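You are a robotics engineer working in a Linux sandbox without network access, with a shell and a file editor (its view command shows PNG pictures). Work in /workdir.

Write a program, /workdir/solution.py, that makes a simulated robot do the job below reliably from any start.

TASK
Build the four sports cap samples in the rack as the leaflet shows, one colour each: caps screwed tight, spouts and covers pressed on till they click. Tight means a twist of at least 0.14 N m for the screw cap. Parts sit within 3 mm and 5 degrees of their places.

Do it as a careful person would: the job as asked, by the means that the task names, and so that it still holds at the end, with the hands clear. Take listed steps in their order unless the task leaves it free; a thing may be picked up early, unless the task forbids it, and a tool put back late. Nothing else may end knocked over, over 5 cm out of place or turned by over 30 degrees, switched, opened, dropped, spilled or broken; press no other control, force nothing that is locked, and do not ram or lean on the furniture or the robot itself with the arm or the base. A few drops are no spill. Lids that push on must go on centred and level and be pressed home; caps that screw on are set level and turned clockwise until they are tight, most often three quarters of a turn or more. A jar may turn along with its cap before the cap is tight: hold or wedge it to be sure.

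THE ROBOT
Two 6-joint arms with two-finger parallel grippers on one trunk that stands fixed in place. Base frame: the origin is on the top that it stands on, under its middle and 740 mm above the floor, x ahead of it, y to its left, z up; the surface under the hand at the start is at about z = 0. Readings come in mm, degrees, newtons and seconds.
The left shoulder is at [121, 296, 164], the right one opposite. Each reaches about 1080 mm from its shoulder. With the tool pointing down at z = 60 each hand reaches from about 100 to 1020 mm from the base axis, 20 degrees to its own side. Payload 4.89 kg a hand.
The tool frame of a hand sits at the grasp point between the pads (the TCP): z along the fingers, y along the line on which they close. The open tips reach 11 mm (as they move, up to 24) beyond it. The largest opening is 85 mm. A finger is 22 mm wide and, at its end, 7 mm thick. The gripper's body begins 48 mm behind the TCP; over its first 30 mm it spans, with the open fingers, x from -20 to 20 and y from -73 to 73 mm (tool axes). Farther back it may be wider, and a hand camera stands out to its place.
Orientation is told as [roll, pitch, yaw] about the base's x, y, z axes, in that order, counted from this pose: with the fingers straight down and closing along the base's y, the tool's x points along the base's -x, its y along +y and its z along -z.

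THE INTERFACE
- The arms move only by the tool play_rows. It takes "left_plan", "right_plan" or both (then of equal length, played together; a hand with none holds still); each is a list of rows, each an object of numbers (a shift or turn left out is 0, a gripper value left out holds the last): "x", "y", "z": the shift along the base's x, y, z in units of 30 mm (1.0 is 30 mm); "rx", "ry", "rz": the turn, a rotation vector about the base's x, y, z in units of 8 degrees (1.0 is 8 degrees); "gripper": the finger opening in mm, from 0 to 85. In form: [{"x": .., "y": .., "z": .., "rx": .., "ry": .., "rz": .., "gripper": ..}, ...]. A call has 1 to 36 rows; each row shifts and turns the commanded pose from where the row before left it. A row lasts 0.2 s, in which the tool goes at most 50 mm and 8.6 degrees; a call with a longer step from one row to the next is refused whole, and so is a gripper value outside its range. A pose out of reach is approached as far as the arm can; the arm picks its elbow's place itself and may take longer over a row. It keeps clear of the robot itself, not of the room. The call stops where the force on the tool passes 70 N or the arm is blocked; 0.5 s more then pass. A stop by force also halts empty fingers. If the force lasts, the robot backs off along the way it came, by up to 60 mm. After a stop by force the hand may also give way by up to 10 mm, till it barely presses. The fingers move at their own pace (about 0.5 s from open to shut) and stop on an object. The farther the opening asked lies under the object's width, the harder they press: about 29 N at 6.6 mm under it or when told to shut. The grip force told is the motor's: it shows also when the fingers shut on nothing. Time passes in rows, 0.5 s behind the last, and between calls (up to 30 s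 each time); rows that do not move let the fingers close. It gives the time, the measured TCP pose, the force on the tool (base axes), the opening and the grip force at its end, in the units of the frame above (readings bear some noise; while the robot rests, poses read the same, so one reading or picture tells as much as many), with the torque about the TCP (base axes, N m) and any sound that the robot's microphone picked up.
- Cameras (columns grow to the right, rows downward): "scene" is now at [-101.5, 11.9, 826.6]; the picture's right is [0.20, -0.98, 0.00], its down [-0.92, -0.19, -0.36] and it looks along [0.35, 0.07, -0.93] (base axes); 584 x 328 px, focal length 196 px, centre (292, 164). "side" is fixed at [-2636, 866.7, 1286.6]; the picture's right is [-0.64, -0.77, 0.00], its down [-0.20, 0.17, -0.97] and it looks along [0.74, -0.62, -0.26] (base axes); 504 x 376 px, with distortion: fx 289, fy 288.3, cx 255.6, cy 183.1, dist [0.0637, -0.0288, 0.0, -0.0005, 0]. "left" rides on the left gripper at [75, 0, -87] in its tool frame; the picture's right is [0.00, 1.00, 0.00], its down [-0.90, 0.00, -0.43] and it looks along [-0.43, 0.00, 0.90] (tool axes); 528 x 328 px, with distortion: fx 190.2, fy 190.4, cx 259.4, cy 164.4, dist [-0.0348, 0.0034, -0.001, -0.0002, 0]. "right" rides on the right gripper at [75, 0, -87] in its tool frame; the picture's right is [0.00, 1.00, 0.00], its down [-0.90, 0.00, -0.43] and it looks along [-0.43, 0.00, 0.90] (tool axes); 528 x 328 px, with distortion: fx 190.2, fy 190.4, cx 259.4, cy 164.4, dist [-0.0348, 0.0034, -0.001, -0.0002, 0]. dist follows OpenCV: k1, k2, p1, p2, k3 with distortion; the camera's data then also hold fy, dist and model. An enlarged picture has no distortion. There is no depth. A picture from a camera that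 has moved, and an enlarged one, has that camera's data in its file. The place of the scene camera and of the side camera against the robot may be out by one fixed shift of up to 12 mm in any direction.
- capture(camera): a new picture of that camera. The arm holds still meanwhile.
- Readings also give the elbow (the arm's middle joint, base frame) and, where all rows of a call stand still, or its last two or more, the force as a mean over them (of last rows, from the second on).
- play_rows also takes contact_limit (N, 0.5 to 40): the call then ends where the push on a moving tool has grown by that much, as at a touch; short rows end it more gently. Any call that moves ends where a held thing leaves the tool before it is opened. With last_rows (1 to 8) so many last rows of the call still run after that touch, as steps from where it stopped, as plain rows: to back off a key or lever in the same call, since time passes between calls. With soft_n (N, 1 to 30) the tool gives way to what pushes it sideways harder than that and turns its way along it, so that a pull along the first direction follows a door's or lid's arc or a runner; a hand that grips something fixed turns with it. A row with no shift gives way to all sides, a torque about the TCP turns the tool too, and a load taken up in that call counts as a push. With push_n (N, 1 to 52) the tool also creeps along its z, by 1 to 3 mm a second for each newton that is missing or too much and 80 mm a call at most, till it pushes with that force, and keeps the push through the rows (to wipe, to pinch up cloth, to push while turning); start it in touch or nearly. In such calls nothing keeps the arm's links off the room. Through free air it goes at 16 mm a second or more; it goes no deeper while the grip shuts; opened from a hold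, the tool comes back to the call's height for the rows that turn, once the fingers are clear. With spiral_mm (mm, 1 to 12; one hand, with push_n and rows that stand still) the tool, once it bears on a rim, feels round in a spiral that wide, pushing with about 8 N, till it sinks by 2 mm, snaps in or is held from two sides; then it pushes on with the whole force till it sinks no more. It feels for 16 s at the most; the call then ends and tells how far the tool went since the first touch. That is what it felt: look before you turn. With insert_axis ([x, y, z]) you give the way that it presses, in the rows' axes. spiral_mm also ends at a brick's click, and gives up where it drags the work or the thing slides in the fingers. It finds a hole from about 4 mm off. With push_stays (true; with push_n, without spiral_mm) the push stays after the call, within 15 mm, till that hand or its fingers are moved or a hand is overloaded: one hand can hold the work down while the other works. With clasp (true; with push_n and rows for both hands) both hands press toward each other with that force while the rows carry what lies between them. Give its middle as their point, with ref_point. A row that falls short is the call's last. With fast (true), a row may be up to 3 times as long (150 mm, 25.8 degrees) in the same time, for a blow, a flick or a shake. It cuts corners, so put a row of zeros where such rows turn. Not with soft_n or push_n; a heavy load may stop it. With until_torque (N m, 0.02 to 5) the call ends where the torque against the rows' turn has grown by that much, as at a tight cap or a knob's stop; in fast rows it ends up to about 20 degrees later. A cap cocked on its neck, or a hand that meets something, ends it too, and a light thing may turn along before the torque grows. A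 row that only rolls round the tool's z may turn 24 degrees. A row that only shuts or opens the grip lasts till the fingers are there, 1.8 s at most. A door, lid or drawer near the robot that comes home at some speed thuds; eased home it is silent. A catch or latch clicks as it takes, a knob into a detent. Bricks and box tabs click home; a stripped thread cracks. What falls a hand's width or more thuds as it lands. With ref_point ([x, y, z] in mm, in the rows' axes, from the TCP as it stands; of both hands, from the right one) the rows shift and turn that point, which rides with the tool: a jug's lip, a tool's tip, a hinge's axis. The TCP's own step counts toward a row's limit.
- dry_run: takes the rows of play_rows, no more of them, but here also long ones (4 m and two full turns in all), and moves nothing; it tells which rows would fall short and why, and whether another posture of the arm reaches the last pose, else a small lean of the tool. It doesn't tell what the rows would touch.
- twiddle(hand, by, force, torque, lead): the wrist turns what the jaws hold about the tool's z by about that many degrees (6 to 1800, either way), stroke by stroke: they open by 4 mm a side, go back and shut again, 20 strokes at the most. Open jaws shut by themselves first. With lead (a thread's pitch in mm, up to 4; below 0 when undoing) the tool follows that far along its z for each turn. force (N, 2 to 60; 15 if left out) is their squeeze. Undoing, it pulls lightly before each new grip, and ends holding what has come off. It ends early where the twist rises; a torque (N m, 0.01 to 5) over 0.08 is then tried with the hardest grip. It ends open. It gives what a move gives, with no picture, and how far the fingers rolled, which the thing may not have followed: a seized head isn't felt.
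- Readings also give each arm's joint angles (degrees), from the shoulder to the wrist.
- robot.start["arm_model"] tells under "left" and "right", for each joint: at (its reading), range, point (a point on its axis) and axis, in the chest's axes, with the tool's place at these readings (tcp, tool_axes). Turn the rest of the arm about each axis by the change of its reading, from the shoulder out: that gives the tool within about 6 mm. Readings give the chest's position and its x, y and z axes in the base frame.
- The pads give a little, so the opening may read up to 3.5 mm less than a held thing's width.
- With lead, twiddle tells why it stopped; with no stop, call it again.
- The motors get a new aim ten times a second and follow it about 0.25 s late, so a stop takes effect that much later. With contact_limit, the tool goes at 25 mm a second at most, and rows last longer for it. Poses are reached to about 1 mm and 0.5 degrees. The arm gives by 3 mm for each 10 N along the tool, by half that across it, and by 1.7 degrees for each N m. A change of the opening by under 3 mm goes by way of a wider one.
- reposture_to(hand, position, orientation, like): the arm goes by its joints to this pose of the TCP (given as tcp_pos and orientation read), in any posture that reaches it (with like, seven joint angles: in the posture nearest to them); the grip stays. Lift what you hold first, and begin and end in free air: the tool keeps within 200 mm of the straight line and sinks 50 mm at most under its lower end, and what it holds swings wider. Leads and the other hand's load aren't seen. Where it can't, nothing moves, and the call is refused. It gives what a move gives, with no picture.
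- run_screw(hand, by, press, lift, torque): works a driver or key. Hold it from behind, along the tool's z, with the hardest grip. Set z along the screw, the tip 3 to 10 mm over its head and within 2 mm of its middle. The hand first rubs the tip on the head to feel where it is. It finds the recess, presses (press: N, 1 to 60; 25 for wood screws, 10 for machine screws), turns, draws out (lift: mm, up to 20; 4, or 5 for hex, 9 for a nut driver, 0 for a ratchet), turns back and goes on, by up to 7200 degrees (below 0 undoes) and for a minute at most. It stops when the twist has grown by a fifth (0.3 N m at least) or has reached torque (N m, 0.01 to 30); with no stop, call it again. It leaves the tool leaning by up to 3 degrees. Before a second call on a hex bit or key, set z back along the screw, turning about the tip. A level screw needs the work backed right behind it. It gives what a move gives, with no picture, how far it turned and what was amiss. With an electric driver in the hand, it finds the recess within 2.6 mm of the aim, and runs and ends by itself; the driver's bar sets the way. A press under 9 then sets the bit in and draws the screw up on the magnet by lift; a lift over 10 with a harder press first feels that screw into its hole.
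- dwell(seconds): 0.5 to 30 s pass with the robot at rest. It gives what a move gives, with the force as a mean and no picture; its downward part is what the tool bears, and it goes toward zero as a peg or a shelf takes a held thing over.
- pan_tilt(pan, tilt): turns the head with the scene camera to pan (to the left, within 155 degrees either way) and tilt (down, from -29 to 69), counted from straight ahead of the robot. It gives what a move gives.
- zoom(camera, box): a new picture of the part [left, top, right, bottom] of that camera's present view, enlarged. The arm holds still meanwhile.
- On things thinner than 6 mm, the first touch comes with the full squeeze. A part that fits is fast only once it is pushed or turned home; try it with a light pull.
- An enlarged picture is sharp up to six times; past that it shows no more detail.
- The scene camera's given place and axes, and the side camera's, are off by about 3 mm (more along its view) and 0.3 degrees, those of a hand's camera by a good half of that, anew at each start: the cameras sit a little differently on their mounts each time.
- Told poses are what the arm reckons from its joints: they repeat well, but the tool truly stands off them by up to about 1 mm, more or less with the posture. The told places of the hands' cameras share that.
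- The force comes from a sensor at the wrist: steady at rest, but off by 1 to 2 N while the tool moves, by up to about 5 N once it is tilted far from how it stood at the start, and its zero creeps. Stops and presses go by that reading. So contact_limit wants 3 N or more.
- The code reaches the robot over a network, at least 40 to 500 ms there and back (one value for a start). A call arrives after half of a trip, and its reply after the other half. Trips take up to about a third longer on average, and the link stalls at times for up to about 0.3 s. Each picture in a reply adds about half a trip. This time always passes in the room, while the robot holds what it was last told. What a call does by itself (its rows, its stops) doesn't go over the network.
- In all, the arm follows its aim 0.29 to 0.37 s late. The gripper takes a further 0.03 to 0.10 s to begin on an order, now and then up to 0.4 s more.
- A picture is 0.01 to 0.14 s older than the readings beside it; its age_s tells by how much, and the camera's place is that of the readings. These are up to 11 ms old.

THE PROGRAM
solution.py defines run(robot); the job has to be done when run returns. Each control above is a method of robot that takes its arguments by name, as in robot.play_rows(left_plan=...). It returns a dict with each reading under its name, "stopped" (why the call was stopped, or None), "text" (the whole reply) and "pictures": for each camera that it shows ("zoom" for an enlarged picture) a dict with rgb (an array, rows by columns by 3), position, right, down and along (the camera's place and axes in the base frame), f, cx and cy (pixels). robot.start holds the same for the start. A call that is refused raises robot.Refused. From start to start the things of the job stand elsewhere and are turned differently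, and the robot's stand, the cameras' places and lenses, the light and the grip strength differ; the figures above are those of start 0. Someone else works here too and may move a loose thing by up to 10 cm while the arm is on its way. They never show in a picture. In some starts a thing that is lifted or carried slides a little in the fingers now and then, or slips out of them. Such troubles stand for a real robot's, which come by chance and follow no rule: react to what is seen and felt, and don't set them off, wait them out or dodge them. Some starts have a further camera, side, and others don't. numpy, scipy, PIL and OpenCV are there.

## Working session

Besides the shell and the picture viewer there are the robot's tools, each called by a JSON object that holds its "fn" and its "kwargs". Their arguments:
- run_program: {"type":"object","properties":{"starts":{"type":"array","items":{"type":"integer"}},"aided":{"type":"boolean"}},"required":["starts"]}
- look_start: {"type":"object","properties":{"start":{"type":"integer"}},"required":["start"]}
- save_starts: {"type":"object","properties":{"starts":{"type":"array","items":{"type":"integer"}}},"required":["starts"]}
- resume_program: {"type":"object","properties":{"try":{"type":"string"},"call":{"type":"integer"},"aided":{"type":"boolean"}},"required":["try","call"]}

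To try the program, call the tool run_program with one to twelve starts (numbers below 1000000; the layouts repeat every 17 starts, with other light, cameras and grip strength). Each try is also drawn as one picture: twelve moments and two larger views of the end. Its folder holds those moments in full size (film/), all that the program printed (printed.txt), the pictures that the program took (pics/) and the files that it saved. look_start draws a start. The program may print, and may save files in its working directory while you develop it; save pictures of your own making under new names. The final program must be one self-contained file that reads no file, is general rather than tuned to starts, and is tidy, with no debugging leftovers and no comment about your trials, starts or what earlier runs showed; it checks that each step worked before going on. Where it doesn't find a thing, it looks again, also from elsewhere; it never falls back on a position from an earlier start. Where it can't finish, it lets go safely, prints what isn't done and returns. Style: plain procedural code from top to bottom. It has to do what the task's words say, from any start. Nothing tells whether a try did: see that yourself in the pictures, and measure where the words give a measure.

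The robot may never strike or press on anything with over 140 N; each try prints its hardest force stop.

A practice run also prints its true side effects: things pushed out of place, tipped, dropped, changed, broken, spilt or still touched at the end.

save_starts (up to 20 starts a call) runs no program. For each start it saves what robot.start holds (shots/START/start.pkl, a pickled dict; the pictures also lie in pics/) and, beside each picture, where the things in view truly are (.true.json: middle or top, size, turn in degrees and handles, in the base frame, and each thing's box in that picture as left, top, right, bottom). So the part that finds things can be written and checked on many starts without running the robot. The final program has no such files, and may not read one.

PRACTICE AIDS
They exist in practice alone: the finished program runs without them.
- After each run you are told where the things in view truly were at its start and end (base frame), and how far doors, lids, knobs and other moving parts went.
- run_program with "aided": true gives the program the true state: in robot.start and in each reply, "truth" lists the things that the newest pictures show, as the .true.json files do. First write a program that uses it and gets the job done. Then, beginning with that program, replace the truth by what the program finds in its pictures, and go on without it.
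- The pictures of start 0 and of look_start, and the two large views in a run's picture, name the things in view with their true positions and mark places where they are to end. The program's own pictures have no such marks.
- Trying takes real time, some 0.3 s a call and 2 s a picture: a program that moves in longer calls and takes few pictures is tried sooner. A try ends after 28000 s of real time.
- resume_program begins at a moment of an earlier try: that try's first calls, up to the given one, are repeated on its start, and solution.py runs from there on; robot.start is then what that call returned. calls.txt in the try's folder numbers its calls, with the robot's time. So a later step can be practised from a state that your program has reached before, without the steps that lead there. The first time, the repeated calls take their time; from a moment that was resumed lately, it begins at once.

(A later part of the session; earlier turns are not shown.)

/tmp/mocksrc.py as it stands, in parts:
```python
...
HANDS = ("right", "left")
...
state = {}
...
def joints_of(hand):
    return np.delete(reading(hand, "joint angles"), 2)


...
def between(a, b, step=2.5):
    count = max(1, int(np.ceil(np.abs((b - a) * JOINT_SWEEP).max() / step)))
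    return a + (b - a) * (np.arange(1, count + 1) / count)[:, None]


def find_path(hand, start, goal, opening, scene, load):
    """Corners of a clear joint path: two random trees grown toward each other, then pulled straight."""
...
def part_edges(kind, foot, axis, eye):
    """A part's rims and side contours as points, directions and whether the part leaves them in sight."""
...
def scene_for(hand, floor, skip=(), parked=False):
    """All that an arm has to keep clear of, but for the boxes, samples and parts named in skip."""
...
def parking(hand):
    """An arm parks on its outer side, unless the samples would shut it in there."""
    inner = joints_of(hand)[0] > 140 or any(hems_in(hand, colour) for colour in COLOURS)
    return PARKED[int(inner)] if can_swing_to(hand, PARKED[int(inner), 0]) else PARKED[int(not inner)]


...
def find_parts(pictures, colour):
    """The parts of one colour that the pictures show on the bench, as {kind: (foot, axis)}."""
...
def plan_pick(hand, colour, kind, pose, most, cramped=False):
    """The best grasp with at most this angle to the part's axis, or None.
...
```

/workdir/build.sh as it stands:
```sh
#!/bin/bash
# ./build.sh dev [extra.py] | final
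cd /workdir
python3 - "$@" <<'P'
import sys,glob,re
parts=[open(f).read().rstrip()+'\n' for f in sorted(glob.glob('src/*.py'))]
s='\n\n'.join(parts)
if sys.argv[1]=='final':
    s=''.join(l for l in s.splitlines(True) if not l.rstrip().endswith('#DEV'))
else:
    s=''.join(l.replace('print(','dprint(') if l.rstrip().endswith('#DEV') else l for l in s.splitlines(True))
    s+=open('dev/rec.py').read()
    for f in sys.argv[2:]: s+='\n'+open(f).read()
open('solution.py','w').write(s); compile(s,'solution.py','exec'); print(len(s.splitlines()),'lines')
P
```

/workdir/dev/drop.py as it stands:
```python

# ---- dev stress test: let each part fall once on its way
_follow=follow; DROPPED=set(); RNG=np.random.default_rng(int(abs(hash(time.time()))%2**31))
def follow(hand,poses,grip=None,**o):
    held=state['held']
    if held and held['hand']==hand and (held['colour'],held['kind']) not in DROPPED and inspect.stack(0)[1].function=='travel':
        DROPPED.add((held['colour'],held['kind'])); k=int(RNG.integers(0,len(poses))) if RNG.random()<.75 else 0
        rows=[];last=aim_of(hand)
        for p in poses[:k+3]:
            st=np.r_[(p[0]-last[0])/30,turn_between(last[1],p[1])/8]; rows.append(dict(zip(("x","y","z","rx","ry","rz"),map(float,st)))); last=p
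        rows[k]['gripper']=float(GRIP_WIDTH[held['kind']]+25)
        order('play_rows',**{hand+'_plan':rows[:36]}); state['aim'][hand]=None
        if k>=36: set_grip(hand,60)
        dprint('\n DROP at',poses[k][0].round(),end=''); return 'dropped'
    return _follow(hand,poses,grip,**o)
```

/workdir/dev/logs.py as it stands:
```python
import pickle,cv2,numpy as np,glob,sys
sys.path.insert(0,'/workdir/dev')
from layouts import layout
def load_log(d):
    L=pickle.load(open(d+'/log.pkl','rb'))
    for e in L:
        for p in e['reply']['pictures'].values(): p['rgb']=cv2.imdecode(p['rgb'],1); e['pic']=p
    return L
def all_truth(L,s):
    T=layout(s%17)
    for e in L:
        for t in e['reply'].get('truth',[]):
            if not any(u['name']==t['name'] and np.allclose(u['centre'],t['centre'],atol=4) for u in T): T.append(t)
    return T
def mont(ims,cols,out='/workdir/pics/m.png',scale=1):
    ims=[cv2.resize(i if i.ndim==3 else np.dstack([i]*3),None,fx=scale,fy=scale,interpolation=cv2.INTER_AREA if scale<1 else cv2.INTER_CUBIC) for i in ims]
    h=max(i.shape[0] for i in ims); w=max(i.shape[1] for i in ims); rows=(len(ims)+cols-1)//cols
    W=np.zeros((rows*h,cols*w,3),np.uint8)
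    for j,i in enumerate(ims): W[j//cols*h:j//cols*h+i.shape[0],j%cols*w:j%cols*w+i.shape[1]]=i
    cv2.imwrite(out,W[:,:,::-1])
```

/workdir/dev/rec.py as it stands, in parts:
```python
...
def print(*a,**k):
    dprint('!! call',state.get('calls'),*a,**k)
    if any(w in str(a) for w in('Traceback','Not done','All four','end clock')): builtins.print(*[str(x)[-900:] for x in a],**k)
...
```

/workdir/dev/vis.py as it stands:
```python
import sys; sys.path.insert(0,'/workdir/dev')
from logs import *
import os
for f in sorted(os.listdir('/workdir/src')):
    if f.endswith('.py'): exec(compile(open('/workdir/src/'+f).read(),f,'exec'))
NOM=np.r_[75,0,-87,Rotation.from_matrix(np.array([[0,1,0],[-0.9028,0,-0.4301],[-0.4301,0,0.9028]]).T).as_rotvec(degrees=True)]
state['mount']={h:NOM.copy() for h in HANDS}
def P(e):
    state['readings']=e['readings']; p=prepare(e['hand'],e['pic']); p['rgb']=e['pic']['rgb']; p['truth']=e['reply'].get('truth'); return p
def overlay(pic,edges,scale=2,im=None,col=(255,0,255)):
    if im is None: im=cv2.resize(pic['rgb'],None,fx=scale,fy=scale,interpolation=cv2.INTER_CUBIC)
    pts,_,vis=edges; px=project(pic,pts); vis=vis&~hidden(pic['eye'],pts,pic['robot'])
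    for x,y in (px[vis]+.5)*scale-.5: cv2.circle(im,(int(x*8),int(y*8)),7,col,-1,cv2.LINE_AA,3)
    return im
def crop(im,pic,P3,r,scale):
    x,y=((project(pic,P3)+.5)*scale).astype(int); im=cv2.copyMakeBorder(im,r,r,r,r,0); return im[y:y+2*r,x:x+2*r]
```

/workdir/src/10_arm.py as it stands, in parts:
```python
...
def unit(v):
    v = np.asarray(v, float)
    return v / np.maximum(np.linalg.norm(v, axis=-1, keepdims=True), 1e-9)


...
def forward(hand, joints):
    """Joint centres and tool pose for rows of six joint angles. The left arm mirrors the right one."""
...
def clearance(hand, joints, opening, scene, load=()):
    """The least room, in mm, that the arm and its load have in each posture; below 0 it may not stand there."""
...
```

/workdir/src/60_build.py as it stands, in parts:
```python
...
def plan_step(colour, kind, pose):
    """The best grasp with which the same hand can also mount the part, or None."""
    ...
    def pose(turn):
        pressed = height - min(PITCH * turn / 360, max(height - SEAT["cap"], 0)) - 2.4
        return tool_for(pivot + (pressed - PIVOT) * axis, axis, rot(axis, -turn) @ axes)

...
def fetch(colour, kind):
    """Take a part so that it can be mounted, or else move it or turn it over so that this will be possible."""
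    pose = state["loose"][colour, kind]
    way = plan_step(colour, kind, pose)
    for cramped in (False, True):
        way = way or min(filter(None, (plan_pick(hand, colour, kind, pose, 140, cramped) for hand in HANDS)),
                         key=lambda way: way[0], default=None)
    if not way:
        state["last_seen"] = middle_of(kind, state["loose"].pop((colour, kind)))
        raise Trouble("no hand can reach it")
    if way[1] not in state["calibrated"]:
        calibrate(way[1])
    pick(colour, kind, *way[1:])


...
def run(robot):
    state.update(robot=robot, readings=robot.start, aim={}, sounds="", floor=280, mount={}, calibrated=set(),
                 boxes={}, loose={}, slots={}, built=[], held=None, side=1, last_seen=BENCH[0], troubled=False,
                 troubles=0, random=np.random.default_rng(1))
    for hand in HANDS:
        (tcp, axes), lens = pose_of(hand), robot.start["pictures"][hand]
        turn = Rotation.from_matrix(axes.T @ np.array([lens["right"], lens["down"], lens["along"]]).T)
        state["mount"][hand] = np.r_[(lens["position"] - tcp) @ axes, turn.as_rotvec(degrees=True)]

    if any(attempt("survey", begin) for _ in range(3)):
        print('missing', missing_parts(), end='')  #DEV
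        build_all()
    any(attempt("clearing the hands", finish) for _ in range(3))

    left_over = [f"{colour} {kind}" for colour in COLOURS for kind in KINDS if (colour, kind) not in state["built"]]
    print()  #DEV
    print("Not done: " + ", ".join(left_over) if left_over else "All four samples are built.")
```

{"fn": "run_program", "kwargs": {"starts": [0,1,11,12,13,15], "aided": true}}

```text
start 0: the program ran to its end; ended at 7993 s after 2585 calls; force stops 0; side effects: none; picture: runs/032_start0/film.png
truly, at the start (base frame, mm): sample rack middle [118.0, 186.0, 21.0], turned -13.0 degrees; preform middle [270.0, 347.0, 24.0], turned -105.0 degrees; preform middle [296.0, 444.0, 24.0], turned -105.0 degrees; preform middle [257.0, 299.0, 24.0], turned -105.0 degrees; preform middle [283.0, 396.0, 24.0], turned -105.0 degrees; screw cap middle [386.0, -97.0, 17.0], turned 77.0 degrees; dust cover middle [272.0, 45.0, 12.0], turned -68.0 degrees; screw cap middle [222.0, -347.0, 17.0], turned -154.0 degrees; spout middle [385.0, 58.0, 9.0], turned -61.0 degrees; dust cover middle [181.0, -78.0, 12.0], turned -126.0 degrees; screw cap middle [257.0, -33.0, 17.0], turned 123.0 degrees; spout middle [343.0, 66.0, 9.0], turned 102.0 degrees; dust cover middle [44.0, -107.0, 12.0], turned -49.0 degrees; screw cap middle [386.0, -232.0, 17.0], turned 17.0 degrees; dust cover middle [104.0, -61.0, 12.0], turned -7.0 degrees; leaflet middle [596.0, 73.0, 133.0], turned -94.0 degrees
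truly, at the end (base frame, mm): sample rack middle [118.0, 186.0, 21.0], turned -13.0 degrees; preform middle [257.0, 306.0, 18.0], turned -176.0 degrees; preform middle [382.0, 67.0, 14.0], turned 113.0 degrees; preform middle [105.0, 195.0, 54.0], turned 95.0 degrees; preform middle [298.0, 392.0, 23.0], turned -108.0 degrees; screw cap middle [386.0, -97.0, 17.0], turned 77.0 degrees; spout middle [326.0, -300.0, 9.0], turned -43.0 degrees; dust cover middle [272.0, 45.0, 12.0], turned -68.0 degrees; screw cap middle [222.0, -347.0, 17.0], turned -154.0 degrees; spout middle [392.0, 47.0, 9.0], turned -63.0 degrees; dust cover middle [181.0, -78.0, 12.0], turned -126.0 degrees; screw cap middle [257.0, -33.0, 17.0], turned 123.0 degrees; spout middle [362.0, 26.0, 9.0], turned 56.0 degrees; dust cover middle [44.0, -107.0, 12.0], turned -49.0 degrees; screw cap middle [386.0, -232.0, 17.0], turned 17.0 degrees; dust cover middle [104.0, -61.0, 12.0], turned -7.0 degrees
Not done: grey preform, grey cap, grey spout, grey cover, blue preform, blue cap, blue spout, blue cover, red preform, red cap, red spout, red cover, yellow preform, yellow cap, yellow spout, yellow cover
end clock 7992.7 calls 2585 cpu 1462

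start 1: the program ran to its end; ended at 1760 s after 859 calls; force stops 0; side effects: sc yellow spout is still touched; picture: runs/032_start1/film.png
truly, at the start (base frame, mm): sample rack middle [195.0, 134.0, 21.0], turned -17.0 degrees; preform middle [260.0, 346.0, 24.0], turned -105.0 degrees; preform middle [287.0, 443.0, 24.0], turned -105.0 degrees; preform middle [247.0, 297.0, 24.0], turned -105.0 degrees; preform middle [274.0, 395.0, 24.0], turned -105.0 degrees; screw cap middle [315.0, -114.0, 17.0], turned 39.0 degrees; dust cover middle [383.0, -366.0, 12.0], turned 70.0 degrees; screw cap middle [245.0, -120.0, 17.0], turned -65.0 degrees; dust cover middle [494.0, -227.0, 12.0], turned 121.0 degrees; screw cap middle [415.0, 108.0, 17.0], turned -101.0 degrees; dust cover middle [354.0, -182.0, 12.0], turned 133.0 degrees; screw cap middle [292.0, -251.0, 17.0], turned 140.0 degrees; leaflet middle [627.0, 67.0, 133.0], turned -92.0 degrees; preform cradle middle [268.0, 370.0, 12.0], turned -105.0 degrees
truly, at the end (base frame, mm): sample rack middle [195.0, 134.0, 21.0], turned -17.0 degrees; preform middle [272.0, 157.0, 14.0], turned 74.0 degrees; preform middle [164.0, 144.0, 55.0], turned 58.0 degrees; preform middle [226.0, 125.0, 55.0], turned 159.0 degrees; preform middle [290.0, 105.0, 55.0], turned 177.0 degrees; screw cap middle [315.0, -116.0, 17.0], turned 39.0 degrees; spout middle [257.0, -57.0, 9.0], turned 116.0 degrees; dust cover middle [383.0, -366.0, 12.0], turned 70.0 degrees; screw cap middle [164.0, 144.0, 102.0], turned 60.0 degrees; dust cover middle [494.0, -227.0, 12.0], turned 121.0 degrees; screw cap middle [226.0, 125.0, 102.0], turned -155.0 degrees; dust cover middle [354.0, -182.0,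 12.0], turned 133.0 degrees; screw cap middle [290.0, 105.0, 102.0], turned 158.0 degrees; spout middle [162.0, -69.0, 292.0], turned -7.0 degrees; dust cover middle [138.0, -309.0, 12.0], turned 143.0 degrees
Not done: grey preform, grey cap, grey spout, grey cover, blue cover, red cover, yellow spout, yellow cover
end clock 1742.9 calls 859 cpu 141

start 11: the program ran to its end; ended at 4733 s after 1826 calls; force stops 0; side effects: none; picture: runs/032_start11/film.png
truly, at the start (base frame, mm): sample rack middle [263.0, 267.0, 21.0], turned 3.0 degrees; preform middle [354.0, 437.0, 24.0], turned -56.0 degrees; preform middle [382.0, 395.0, 24.0], turned -56.0 degrees; screw cap middle [19.0, -173.0, 17.0], turned -93.0 degrees; spout middle [191.0, -324.0, 9.0], turned 167.0 degrees; dust cover middle [228.0, 138.0, 12.0], turned -131.0 degrees; screw cap middle [417.0, -112.0, 17.0], turned 115.0 degrees; dust cover middle [302.0, 108.0, 12.0], turned 71.0 degrees; screw cap middle [379.0, 134.0, 17.0], turned -45.0 degrees; dust cover middle [362.0, -232.0, 12.0], turned 129.0 degrees; screw cap middle [71.0, -80.0, 17.0], turned 49.0 degrees; spout middle [376.0, 58.0, 9.0], turned -142.0 degrees; dust cover middle [247.0, -200.0, 12.0], turned -127.0 degrees; leaflet middle [655.0, 87.0, 133.0], turned -87.0 degrees; preform cradle middle [341.0, 458.0, 12.0], turned -56.0 degrees
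truly, at the end (base frame, mm): sample rack middle [265.0, 268.0, 21.0], turned 4.0 degrees; preform middle [166.0, 261.0, 55.0], turned 65.0 degrees; preform middle [401.0, 431.0, 15.0], turned -123.0 degrees; preform middle [385.0, 374.0, 16.0], turned -147.0 degrees; preform middle [364.0, 274.0, 55.0], turned -133.0 degrees; screw cap middle [388.0, -247.0, 17.0], turned -101.0 degrees; spout middle [191.0, -324.0, 9.0], turned 167.0 degrees; dust cover middle [228.0, 138.0, 12.0], turned -131.0 degrees; screw cap middle [417.0, -112.0, 17.0], turned 115.0 degrees; dust cover middle [302.0, 108.0, 12.0], turned 71.0 degrees; screw cap middle [379.0, 134.0, 17.0], turned -45.0 degrees; dust cover middle [361.0, -231.0, 12.0], turned 129.0 degrees; screw cap middle [364.0, 274.0, 102.0], turned 55.0 degrees; spout middle [271.0, 0.0, 9.0], turned -69.0 degrees; dust cover middle [247.0, -200.0, 12.0], turned -127.0 degrees
Not done: grey cap, grey spout, grey cover, blue preform, blue cap, blue spout, blue cover, red preform, red cap, red spout, red cover, yellow spout, yellow cover
end clock 4733.0 calls 1826 cpu 745

start 12: the program ran to its end; ended at 3180 s after 1423 calls; force stops 0; side effects: none; picture: runs/032_start12/film.png
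truly, at the start (base frame, mm): sample rack middle [140.0, 130.0, 21.0], turned 170.0 degrees; preform middle [259.0, 314.0, 24.0], turned -62.0 degrees; preform middle [283.0, 270.0, 24.0], turned -62.0 degrees; preform middle [236.0, 359.0, 24.0], turned -62.0 degrees; screw cap middle [311.0, -1.0, 17.0], turned 0.0 degrees; spout middle [332.0, -65.0, 9.0], turned 13.0 degrees; dust cover middle [470.0, 32.0, 12.0], turned -163.0 degrees; screw cap middle [394.0, -100.0, 17.0], turned -48.0 degrees; spout middle [180.0, -57.0, 9.0], turned 138.0 degrees; dust cover middle [381.0, -333.0, 12.0], turned -39.0 degrees; screw cap middle [74.0, -159.0, 17.0], turned 67.0 degrees; spout middle [246.0, -96.0, 9.0], turned 152.0 degrees; dust cover middle [395.0, 10.0, 12.0], turned 7.0 degrees; screw cap middle [87.0, -69.0, 17.0], turned 66.0 degrees; spout middle [209.0, -303.0, 9.0], turned -39.0 degrees; leaflet middle [634.0, 49.0, 133.0], turned -89.0 degrees
truly, at the end (base frame, mm): sample rack middle [140.0, 130.0, 21.0], turned 169.0 degrees; preform middle [238.0, 112.0, 55.0], turned -78.0 degrees; preform middle [226.0, 241.0, 14.0], turned -161.0 degrees; preform middle [42.0, 148.0, 55.0], turned 119.0 degrees; screw cap middle [287.0, 12.0, 14.0], turned 70.0 degrees; spout middle [332.0, -65.0, 9.0], turned 13.0 degrees; dust cover middle [470.0, 32.0, 12.0], turned -163.0 degrees; screw cap middle [394.0, -100.0, 17.0], turned -48.0 degrees; spout middle [180.0, -57.0, 9.0], turned 138.0 degrees; dust cover middle [381.0, -333.0, 12.0], turned -39.0 degrees; screw cap middle [107.0, 136.0, 102.0], turned 11.0 degrees; spout middle [107.0, 136.0, 113.0], turned 176.0 degrees; dust cover middle [362.0, 91.0, 13.0], turned -45.0 degrees; screw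 cap middle [266.0, 171.0, 14.0], turned -28.0 degrees; spout middle [209.0, -303.0, 9.0], turned -39.0 degrees; dust cover middle [79.0, -287.0, 12.0], turned 136.0 degrees
Not done: grey cap, grey spout, grey cover, blue preform, blue cap, blue spout, blue cover, red cover, yellow cap, yellow spout, yellow cover
end clock 3180.3 calls 1423 cpu 303

start 13: the program ran to its end; ended at 5402 s after 2276 calls; force stops 0; side effects: none; picture: runs/032_start13/film.png
truly, at the start (base frame, mm): sample rack middle [238.0, 121.0, 21.0], turned -180.0 degrees; preform middle [258.0, 381.0, 24.0], turned -74.0 degrees; preform middle [231.0, 478.0, 24.0], turned -74.0 degrees; preform middle [271.0, 333.0, 24.0], turned -74.0 degrees; preform middle [244.0, 430.0, 24.0], turned -74.0 degrees; spout middle [575.0, -130.0, 9.0], turned -56.0 degrees; dust cover middle [375.0, -172.0, 12.0], turned 43.0 degrees; screw cap middle [430.0, 83.0, 17.0], turned 28.0 degrees; spout middle [338.0, 49.0, 9.0], turned -135.0 degrees; spout middle [336.0, -66.0, 9.0], turned 117.0 degrees; dust cover middle [480.0, -144.0, 12.0], turned 23.0 degrees; screw cap middle [284.0, -54.0, 17.0], turned -42.0 degrees; leaflet middle [617.0, 186.0, 133.0], turned -92.0 degrees; preform cradle middle [252.0, 406.0, 12.0], turned -74.0 degrees
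truly, at the end (base frame, mm): sample rack middle [238.0, 121.0, 21.0], turned -180.0 degrees; preform middle [337.0, 122.0, 55.0], turned -85.0 degrees; preform middle [272.0, 121.0, 55.0], turned -41.0 degrees; preform middle [205.0, 121.0, 55.0], turned -68.0 degrees; preform middle [248.0, 530.0, 16.0], turned -156.0 degrees; spout middle [337.0, 122.0, 113.0], turned -24.0 degrees; screw cap middle [308.0, 121.0, 56.0], turned -87.0 degrees; spout middle [338.0, 49.0, 9.0], turned -135.0 degrees; spout middle [336.0, -66.0, 9.0], turned 117.0 degrees; dust cover middle [480.0, -144.0, 12.0], turned 23.0 degrees; screw cap middle [284.0, -54.0, 17.0], turned -42.0 degrees
Not done: grey cover, blue cap, blue spout, blue cover, red cap, red spout, red cover, yellow preform, yellow cap, yellow spout, yellow cover
end clock 5402.0 calls 2276 cpu 472

start 15: the program ran to its end; ended at 1834 s after 872 calls; force stops 0; side effects: none; picture: runs/032_start15/film.png
truly, at the start (base frame, mm): sample rack middle [352.0, 39.0, 21.0], turned -83.0 degrees; preform middle [416.0, 327.0, 24.0], turned -74.0 degrees; preform middle [389.0, 424.0, 24.0], turned -74.0 degrees; preform middle [430.0, 279.0, 24.0], turned -74.0 degrees; preform middle [402.0, 376.0, 24.0], turned -74.0 degrees; screw cap middle [463.0, -200.0, 17.0], turned 124.0 degrees; screw cap middle [262.0, 80.0, 17.0], turned -81.0 degrees; dust cover middle [271.0, -18.0, 12.0], turned 146.0 degrees; screw cap middle [478.0, 3.0, 17.0], turned -89.0 degrees; spout middle [477.0, -54.0, 9.0], turned 83.0 degrees; screw cap middle [341.0, -201.0, 17.0], turned -25.0 degrees; spout middle [575.0, -247.0, 9.0], turned -12.0 degrees; leaflet middle [633.0, 130.0, 133.0],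 turned -83.0 degrees; preform cradle middle [411.0, 352.0, 12.0], turned -74.0 degrees
truly, at the end (base frame, mm): sample rack middle [352.0, 39.0, 21.0], turned -83.0 degrees; preform middle [340.0, 136.0, 55.0], turned 109.0 degrees; preform middle [458.0, 434.0, 15.0], turned -81.0 degrees; preform middle [439.0, 75.0, 14.0], turned -116.0 degrees; preform middle [505.0, 160.0, 14.0], turned -7.0 degrees; screw cap middle [490.0, -176.0, 14.0], turned 131.0 degrees; screw cap middle [262.0, 80.0, 17.0], turned -81.0 degrees; dust cover middle [271.0, -18.0, 12.0], turned 146.0 degrees; screw cap middle [478.0, 3.0, 17.0], turned -89.0 degrees; spout middle [477.0, -54.0, 9.0], turned 83.0 degrees; screw cap middle [341.0, -201.0, 17.0], turned -25.0 degrees; spout middle [575.0, -247.0, 9.0], turned -12.0 degrees
Not done: grey cap, grey spout, grey cover, blue preform, blue cap, blue spout, blue cover, red preform, red cap, red spout, red cover, yellow preform, yellow cap, yellow spout, yellow cover
end clock 1833.4 calls 872 cpu 224
```

```bash
cd /workdir && cat > dev/t_sum.py <<'E'
import sys,re,glob,itertools
for d in sorted(sum([glob.glob('/workdir/runs/'+a+'*') for a in sys.argv[1:]],[])):
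    print('#',d.split('/')[-1]); s=open(d+'/dev.txt').read(); ok=0
    for blk in s.split('\n== ')[1:]:
        head=' '.join(blk.split()[:2]); ev=[]
        for m in re.finditer(r'DROP at (\[[^\]]*\])|!! call (\d+) (?:\w+ \w+|clearing the hands|survey): (.*)|width ([\d.]+) lean (-?\d+) (-?\d+) ([\d.]+)',blk):
            if m[1]: ev.append(('D'+','.join(re.findall(r'-?\d+',m[1])),''))
            elif m[2]:
                if m[3]!='dropped': ev.append((m[3].replace('it is ','').replace('the ','')[:34],m[2]))
            else: ev.append(('g%s'%m[5]+('c' if float(m[7])-float(m[4])<14 else '')+('!' if float(m[4])<5 else ''),''))
        if len(ev)<=1: ok+=1; continue
        out=[]
        for k,g in itertools.groupby(ev,key=lambda e:e[0]):
            g=list(g); out.append(k+('@'+g[0][1] if g[0][1] else '')+('x%d'%len(g) if len(g)>1 else ''))
        print(' ',head,':','; '.join(out)[:330])
    print('  plain',ok)
E
python3 dev/t_sum.py 032
```

```text
# 032_start0
  red preform : g50; D166,187,196; not to be found@180x5
  yellow preform : g60; D331,326,203; not to be found@874x5
  blue preform : g-50; D388,371,177; not where it was@1424x2; g-85c; g-55; it did not enter hole@1471x2; not where it was@1492; g65; stopped in row 1 (left hand): held@1500; not to be found@1634x3
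  grey preform : g50; D235,303,190; not to be found@2046x5; grey preform, grey cap, grey spout@2585
  plain 0
# 032_start1
  blue preform : g50; D390,396,175; not where it was@57x5; g65c
  red preform : g50; D257,136,214; g-56
  yellow preform : g50; D410,160,293; g56
  grey preform : g50; D291,178,203; no hand can reach it@223x14
  red cap : not where it was@372; g0; D327,92,197; not where it was@390x2; g0c; fingers did not get it@413; g0; fingers did not get it@421; not where it was@424x3; g110; g-45; g0
  blue cap : g0; D244,-98,189; g0; fingers did not get it@538; not where it was@541; g80; not where it was@559; g45; g0
  yellow cap : g0; D325,-66,215; g-80; g-45; g0
  red spout : g0; D269,70,185; g0
  blue spout : g0; D180,98,188; g0
  yellow spout : g0; D277,89,177; not where it was@802x2; g-60; it found no way there; nothing mov@815x12
  red cover : it found no way there; nothing mov@827x15
  blue cover : it found no way there; nothing mov@842x18; grey preform, grey cap, grey spout@859
  plain 0
# 032_start11
  red preform : g50; D410,321,196; not to be found@173x5
  blue preform : g50; D387,468,194; not to be found@826x5
  yellow preform : g50; D420,394,195; g65c
  grey preform : fingers did not get it@1400; g45; D462,486,175; not where it was@1418; fingers did not get it@1431; not where it was@1434; g41
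  yellow cap : g0; D84,-75,181; g0
  grey cap : g-15; D249,-142,290; left hand out of reach, approached@1534x14
  yellow spout : left hand out of reach, approached@1548; g0; D386,165,182; g0; it did not click@1637x2; g0; it did not click@1668x2; g0; it did not click@1701x2; g0!; fingers did not get it@1725; not where it was@1728; g0; it did not click@1749x2; g0; it did not click@1783x2; g0; it did not click@1817; grey cap, grey spout, grey cover, @1826
  plain 0
# 032_start12
  blue preform : g45; D244,158,228; no hand can reach it@81x14
  red preform : g50; D268,209,192; not where it was@379; g55
  grey preform : g50; D319,187,209; g46
  yellow preform : g50; D199,203,255; not where it was@462x2; g-105c; g-65
  red cap : g0; D108,-64,211; g110; not where it was@561; g0c; fingers did not get it@581; not where it was@584; g0; fingers did not get it@598; not where it was@601x2; g-95; not where it was@647x2; g110; not where it was@674x3; g-45; g0
  grey cap : g0; D307,8,182; g0; fingers did not get it@768; not where it was@771; g0; fingers did not get it@791; not where it was@794x2; g0; fingers did not get it@824; not where it was@827x2; g0; fingers did not get it@868; not where it was@871x5
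  yellow cap : g0; D63,63,193; g-15; stopped in row 11 (right hand): he@953; not where it was@962; g80; g60!; fingers did not get it@985; not where it was@988; not to be found@1074; not where it was@1083x7
  red spout : g0; D121,99,180; g-1
  red cover : g0; D379,38,193; not where it was@1218; g0c; fingers did not get it@1232; not where it was@1235x4; g0c; fingers did not get it@1264; not where it was@1267x4; g0; it had slid in fingers@1306; not where it was@1309; g60; g-75x2; g-60x2; g-90x2; not where it was@1421; grey cap, grey spout, grey cover, @1423
  plain 0
# 032_start13
  blue preform : g50; D405,383,218; g46
  red preform : g50; D340,148,236; not where it was@112; g45
  yellow preform : g50; D370,448,173; not where it was@183x14
  grey preform : g50; D414,353,197; g46
  blue cap : g0; D286,127,186; not to be found@728x5
  grey cap : g0; D363,6,202; g0
  red cap : g0; D176,214,180; not where it was@1185; not to be found@1284; not where it was@1302; not to be found@1401x3
  grey spout : g0; D555,-41,219; not to be found@1710; g-15; g0
  grey cover : g0; D361,83,180; not to be found@1867; not where it was@1897; not to be found@1996; not where it was@2026; not to be found@2125; not where it was@2155x2; not to be found@2275; grey cover, blue cap, blue spout, @2276
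  plain 0
# 032_start15
  blue preform : g50; D504,433,173; not where it was@58x6; not to be found@208; not where it was@311x5
  red preform : g60; D387,16,212; no hand can reach it@434x14
  yellow preform : g50; D607,210,323; no hand can reach it@527x14
  grey preform : g60; D477,230,209; g105; g46
  grey cap : g0; D432,-12,221; not where it was@692x6; g0; fingers did not get it@758; not where it was@761; g0; fingers did not get it@793; not where it was@796x4; g0; fingers did not get it@870; grey cap, grey spout, grey cover, @872
  plain 0
```

```bash
cd /workdir/dev && export OMP_NUM_THREADS=1 OPENBLAS_NUM_THREADS=1 && cat > t_loc.py <<'E'
# usage: t_loc.py try:lo-hi[:n] ...  montage of locate pictures with the pose found
from vis import *
NM={'screw cap':'cap','spout':'spout','dust cover':'cover','preform':'preform'}
ims=[]; cache={}
for a in sys.argv[1:]:
    t,r,*n=a.split(':'); lo,hi=map(int,r.split('-'))
    if t not in cache: cache={t:load_log('/workdir/runs/'+t)}
    E=[e for e in cache[t] if lo<=e['call']<=hi and e['tag'][2]=='locate'][:int(n[0]) if n else 3]
    for e in E:
        state.update(e['state']); p=P(e); c,k=e['note']; pose=find_parts([p],c).get(k); m=state['last_seen']
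        T=sorted([x for x in p['truth'] or [] if NM.get(x['name'])==k],key=lambda x:np.linalg.norm(np.array(x['centre'])-m))[:1]
        im=p['rgb'].copy()
        if pose: im=overlay(p,part_edges(k,*pose,p['eye']),1,im,(0,255,255))
        rr=int(p['f']/np.linalg.norm(m-p['eye'])*(75 if k=='preform' else 36)); im=cv2.resize(crop(im,p,m,rr,1),(236,236))
        cv2.putText(im,'%s %d %s z%s'%(t[9:],e['call'],'%.1f'%pose[1][2] if pose else '-',int(T[0]['centre'][2]) if T else '?'),(2,14),0,.5,(0,0,0),1); ims.append(im)
mont(ims,6)
E
python3 t_loc.py 032_start1:385-425:5 032_start1:530-560:4 032_start12:760-830:6 032_start15:688-760:6 032_start12:1215-1240:3
```

```text
(no output)
```

View /workdir/pics/m.png

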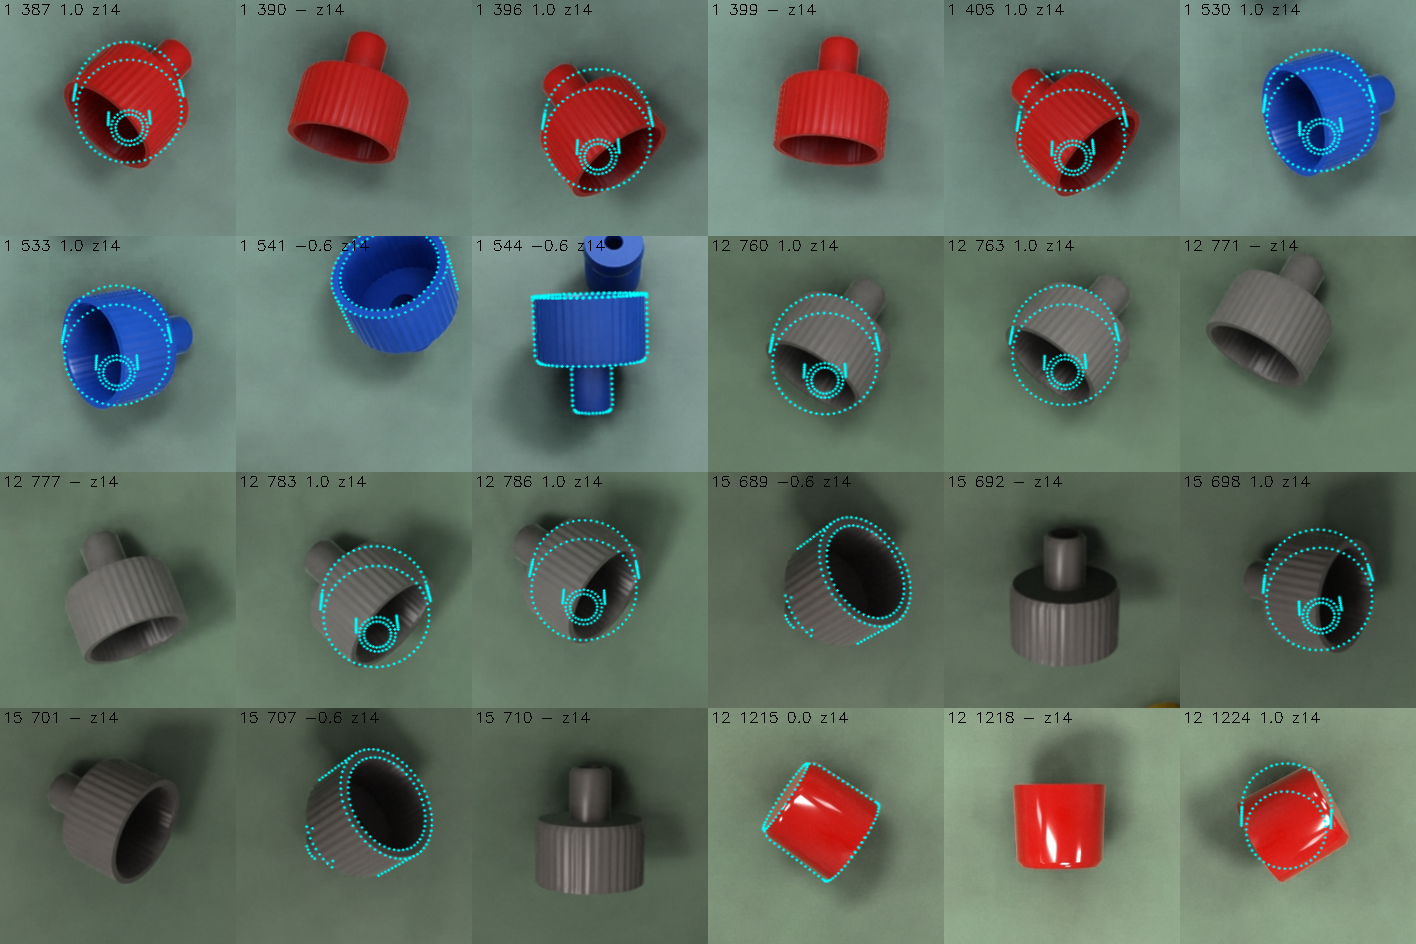

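```bash
cd /workdir/dev && export OMP_NUM_THREADS=1 OPENBLAS_NUM_THREADS=1 && cat > t_tmp.py <<'E'
from vis import *
ims=[]
cases={0:[((40,180),(105,195,54)),((700,874),(257,306,18)),((1900,2046),(298,392,23))],1:[((215,230),(272,157,14))],11:[((40,170),(385,374,16)),((700,826),(401,431,15))],12:[((40,85),(226,241,14))],13:[((170,200),(248,530,16)),((600,728),(308,121,56))],15:[((40,210),(458,434,15)),((425,440),(439,75,14)),((520,530),(505,160,14))]}
for n,cs in cases.items():
    L=load_log(f'/workdir/runs/032_start{n}')
    for (lo,hi),pt in cs:
        best=None
        for e in L:
            if lo<=e['call']<=hi and e['tag'][1]=='look':
                q=e['pic']; d=np.array(pt)-q['position']; s=np.array([d@q['right'],d@q['down']])/(d@q['along'])*q['f']+[q['cx'],q['cy']]
                if 50<s[0]<478 and 50<s[1]<278:
                    sc=q['f']/np.linalg.norm(d)*min(1,(-unit(d)[2])**4)
                    if not best or sc>best[0]: best=sc,e
        if not best: print('none',n,pt); continue
        e=best[1]; state.update(e['state']); p=P(e); rr=int(p['f']/np.linalg.norm(np.array(pt)-p['eye'])*115)
        im=cv2.resize(crop(p['rgb'],p,np.array(pt,float),rr,1),(350,350),interpolation=cv2.INTER_CUBIC); cv2.putText(im,'%d %d %s'%(n,e['call'],e['note'][0]),(2,14),0,.5,(255,0,255),1); ims.append(im)
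mont(ims,4)
E
python3 t_tmp.py
```

```text
(no output)
```

View /workdir/pics/m.png

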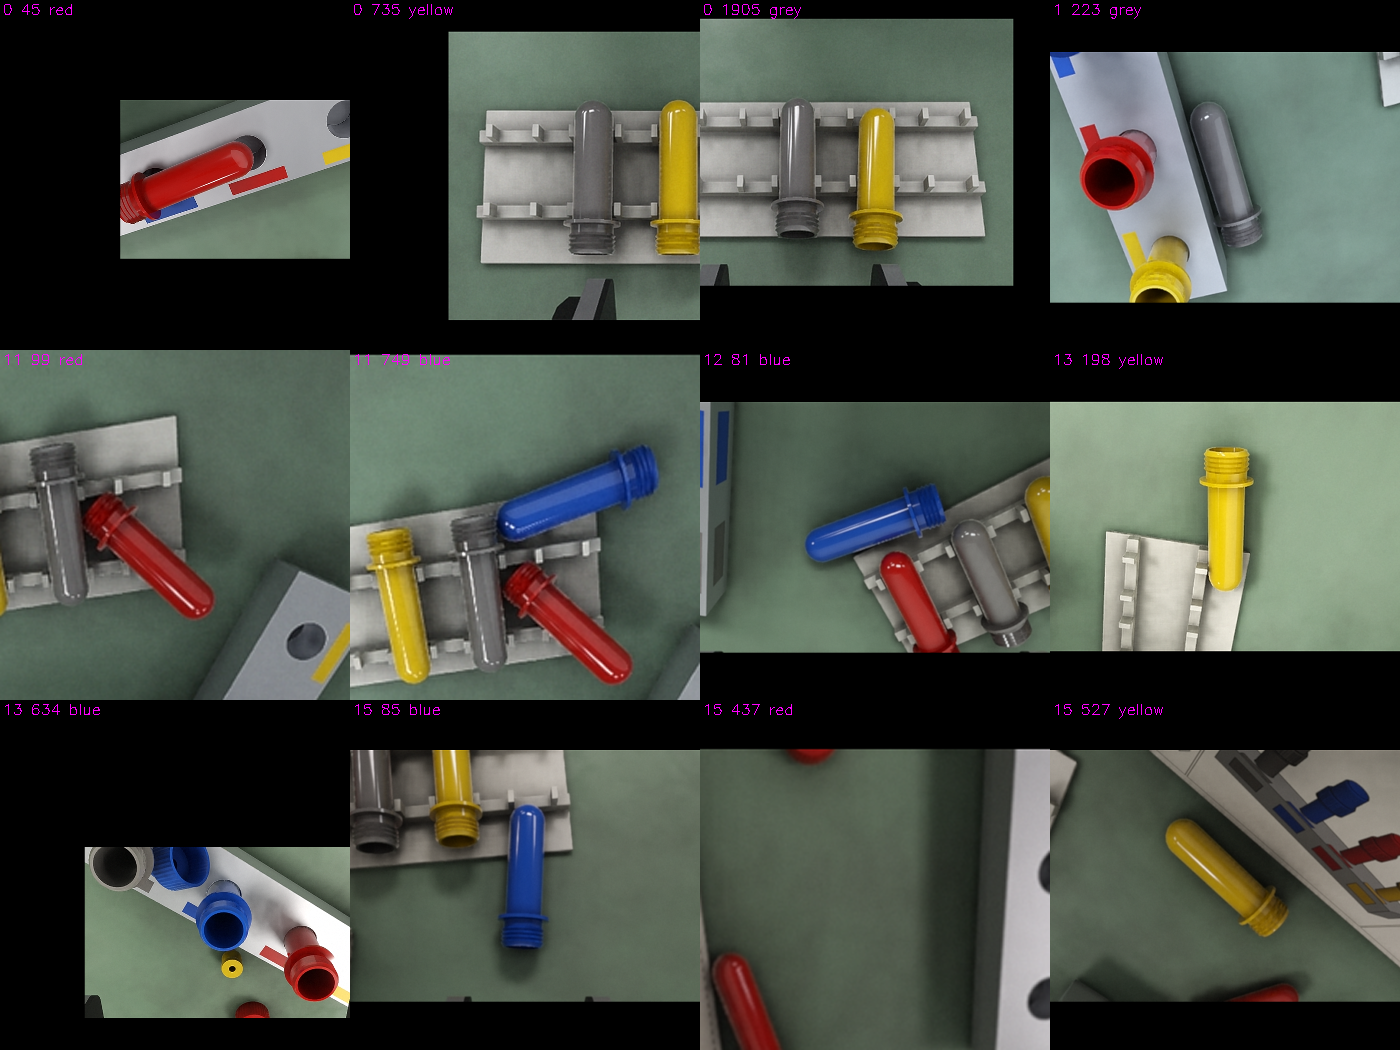

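```bash
cd /workdir/dev && export OMP_NUM_THREADS=1 OPENBLAS_NUM_THREADS=1 && grep -m2 'no way there' ../runs/032_start1/dev.txt; grep -m1 'out of reach' ../runs/032_start11/dev.txt; grep -B3 -m1 'out of reach' ../runs/032_start11/dev.txt | cut -c1-250;  grep -A3 '== yellow spout' ../runs/032_start11/dev.txt | cut -c1-300; grep -B1 -m2 'did not click' ../runs/032_start11/dev.txt | cut -c1-400; cat > t_tmp.py <<'E'
from vis import *
for n,lo,hi in ((1,795,860),(11,1525,1560)):
    L=load_log(f'/workdir/runs/032_start{n}')
    for e in L:
        if lo<=e['call']<=hi:
            S=e['state']; h=e['hand']
            print(n,e['call'],e['tag'][1:4],h,np.round(e['readings'][h+'_tcp_pos']),joints_of and np.round(np.delete(e['readings']['left_joint angles'],2)),np.round(np.delete(e['readings']['right_joint angles'],2)))
E
python3 t_tmp.py; sed -n 809,818p ../runs/032_start1/calls.txt | tr '\n' ';'; sed -n 1528,1540p ../runs/032_start11/calls.txt | tr '\n' ';'; python3 t_loc.py 032_start11:1560-1740:6 032_start12:1300-1425:12
```

```text
!! call 815 yellow spout: it found no way there; nothing moved
!! call 816 yellow spout: it found no way there; nothing moved
!! call 1534 grey cap: left hand out of reach, approached as far as the arm can
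 DROP at [ 249. -142.  290.]
!! call 1527 grey cap: dropped
  part [ 387. -247.    0.] [-0.8  0.5  0. ] 1.0
!! call 1534 grey cap: left hand out of reach, approached as far as the arm can
== yellow spout 4185.2
!! call 1548 yellow spout: left hand out of reach, approached as far as the arm can
  part [376.  57.   0.] [ 0.1 -1.7  0. ] 1.0  width 18.8 lean 0 0 38.0  HEARD thud call 1557

  part [660. 470.   0.] [-2.  -1.2  0. ] 1.0  part [660. 470.   0.] [ 0.2 -0.2  0. ] 1.0  width 18.4 lean 0 0 38.0  held [ 1.  -0.1  0.3 -0.3] 0.77 2  rack [-0.3  0.1  0.1] 1.0  sample [-0.  -0.3  0.1] 0.64  foot 118.5 stopped  [ 1.  -0.2  2.4] 
!! call 1637 yellow spout: it did not click
  held [ 0.3 -0.4 -0.  -0. ] 0.74 29  rack [-0.3  0.3 -0.1] 1.0  sample [-0.1 -0.2  0.1] 0.69  foot 119.0 stopped  [ 1.1 -0.9  2.6] 
!! call 1645 yellow spout: it did not click
1 796 ['look', 'search', 'next_step'] left [276.  89. 300.] [ 37. -16. 110.  94.  90. -60.] [-155.  -15.   68.   53.   90.   -0.]
1 799 ['look', 'locate', 'search'] left [162. -62. 185.] [  62.    2.  112.  115.   90. -125.] [-155.  -15.   68.   53.   90.   -0.]
1 802 ['look', 'locate', 'pick'] left [225.  12. 170.] [ 33.  -9. 129. 116.  60. -99.] [-155.  -15.   68.   53.   90.   -0.]
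1 805 ['look', 'locate', 'pick'] left [  55. -174.  168.] [ 89.  37.  68.  70. 120. 146.] [-155.  -15.   68.   53.   90.   -0.]
1 808 ['look', 'locate', 'pick'] left [225.  12. 170.] [ 33.  -8. 129. 116.  60. -99.] [-155.  -15.   68.   53.   90.   -0.]
11 1530 ['look', 'search', 'next_step'] left [ 278. -137.  300.] [56. 12. 83. 96. 90. 21.] [-155.  -15.   68.   53.   90.   -0.]
11 1533 ['look', 'locate', 'search'] left [ 388. -248.  185.] [ 53.  36.  66. 102.  90. -41.] [-155.  -15.   68.   53.   90.   -0.]
11 1551 ['look', 'locate', 'pick'] left [376.  59. 169.] [ 33.   1. 116. 117.  90.  13.] [-155.  -15.   68.   53.   90.   -0.]
11 1560 ['look', 'search', 'next_step'] left [380. 212. 300.] [  12.  -18.  112.   94.   90. -140.] [-155.  -15.   68.   53.   90.   -0.]
809 1731.5 s play_rows;810 1734.9 s play_rows;811 1736.5 s play_rows;812 1738.9 s play_rows;813 1740.1 s play_rows;814 1742.9 s play_rows;1528 4152.9 s play_rows;1529 4153.9 s play_rows;1530 4154.1 s zoom;1531 4159.8 s play_rows;1532 4160.8 s play_rows;1533 4161.0 s zoom;1534 4169.5 s play_rows;1535 4170.7 s play_rows;1536 4171.9 s play_rows;1537 4173.1 s play_rows;1538 4174.3 s play_rows;1539 4175.6 s play_rows;1540 4176.8 s play_rows;
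```

View /workdir/pics/m.png

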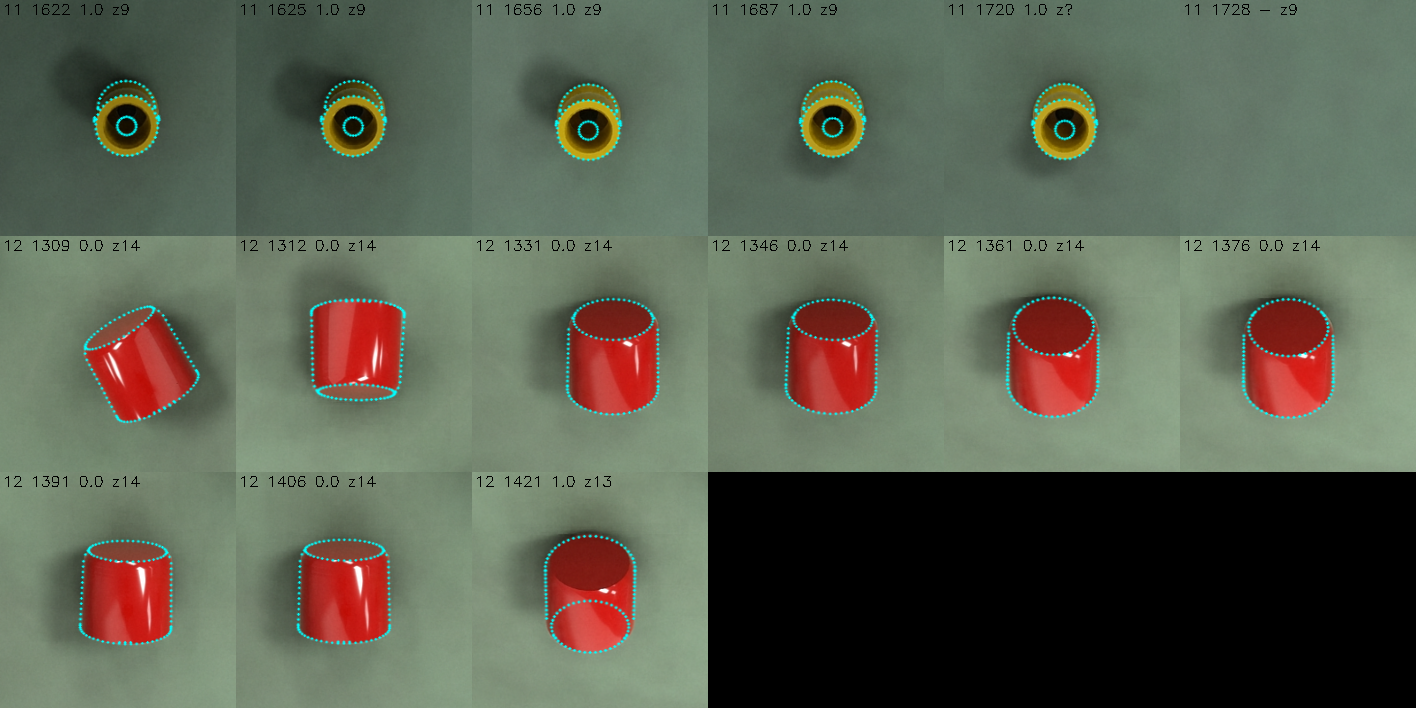

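```bash
cd /workdir/dev && export OMP_NUM_THREADS=1 OPENBLAS_NUM_THREADS=1 && cat > t_tmp.py <<'E'
from vis import *
L=load_log('/workdir/runs/032_start11'); e=[e for e in L if e['call']==1533][0]; state.update(e['state']); p=P(e)
pose=find_parts([p],'grey')['cap']; state['loose']['grey','cap']=pose
way=plan_step('grey','cap',pose); print(way and (way[0],way[1],way[2].round()), state['calibrated'], state['troubles'])
if not way:
    way=min(filter(None,(plan_pick(h,'grey','cap',pose,140) for h in HANDS)),key=lambda w:w[0]); print('fallback',way[1],way[2].round())
print('parking',parking('left'),parking('right'),joints_of('left'),joints_of('right'))
for h,g in (('left',parking('left')),('left',way[2])):
    c=find_path(h,joints_of(h),g,85,scene_for(h,135),[]); print(np.round(c)); 
    for a,b in zip(c,c[1:]):
        q=between(a,b,10); print(np.c_[forward(h,q)['tcp'].round(),clearance(h,q,85,scene_for(h,135)).round()].tolist())
E
python3 t_tmp.py; tail -c 600 ../runs/032_start1/calls.txt | head -3; sed -n 1546,1551p ../runs/032_start11/calls.txt
```

```text
(np.float64(482.3396591901245), 'right', array([  7., -15., 130., 115.,  90.,  37.])) {'left'} 1
parking [155. -15.  68.  53.  90.   0.] [-155.  -15.   68.   53.   90.    0.] [ 53.3  35.6  66.5 102.3  89.6 -41.3] [-1.55e+02 -1.49e+01  6.78e+01  5.27e+01  9.00e+01 -1.00e-01]
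[[ 53.  36.  66. 102.  90. -41.]
 [ 70.   1.  41. 115.  86. -73.]
 [ 88.   3.  14.  90.  94. -49.]
 [131.  -1.  32.  67.  96.  -8.]
 [155. -15.  68.  53.  90.   0.]]
[[347.0, -293.0, 363.0, 84.0], [278.0, -293.0, 549.0, 38.0], [190.0, -242.0, 732.0, 99.0], [96.0, -137.0, 898.0, 75.0]]
[[40.0, -93.0, 937.0, 53.0], [-8.0, -38.0, 970.0, 33.0], [-45.0, 25.0, 994.0, 56.0]]
[[-103.0, 31.0, 954.0, 26.0], [-160.0, 50.0, 913.0, 29.0], [-213.0, 82.0, 872.0, 28.0], [-259.0, 126.0, 831.0, 72.0], [-295.0, 180.0, 791.0, 124.0]]
[[-310.0, 234.0, 735.0, 150.0], [-311.0, 294.0, 678.0, 150.0], [-298.0, 354.0, 622.0, 150.0], [-271.0, 413.0, 568.0, 149.0]]
[[ 53.  36.  66. 102.  90. -41.]
 [  7. -15. 130. 115.  90.  37.]]
[[431.0, -170.0, 202.0, 55.0], [457.0, -89.0, 213.0, 66.0], [467.0, -9.0, 218.0, 71.0], [464.0, 67.0, 216.0, 69.0], [448.0, 136.0, 207.0, 60.0], [421.0, 197.0, 191.0, 45.0], [387.0, 247.0, 169.0, 23.0]]
lay_rows
788 1687.7 s play_rows
789 1689.0 s play_rows
1546 4184.0 s play_rows
1547 4185.2 s play_rows
1548 4187.2 s play_rows
1549 4194.4 s play_rows
1550 4195.4 s play_rows
1551 4195.6 s zoom
```

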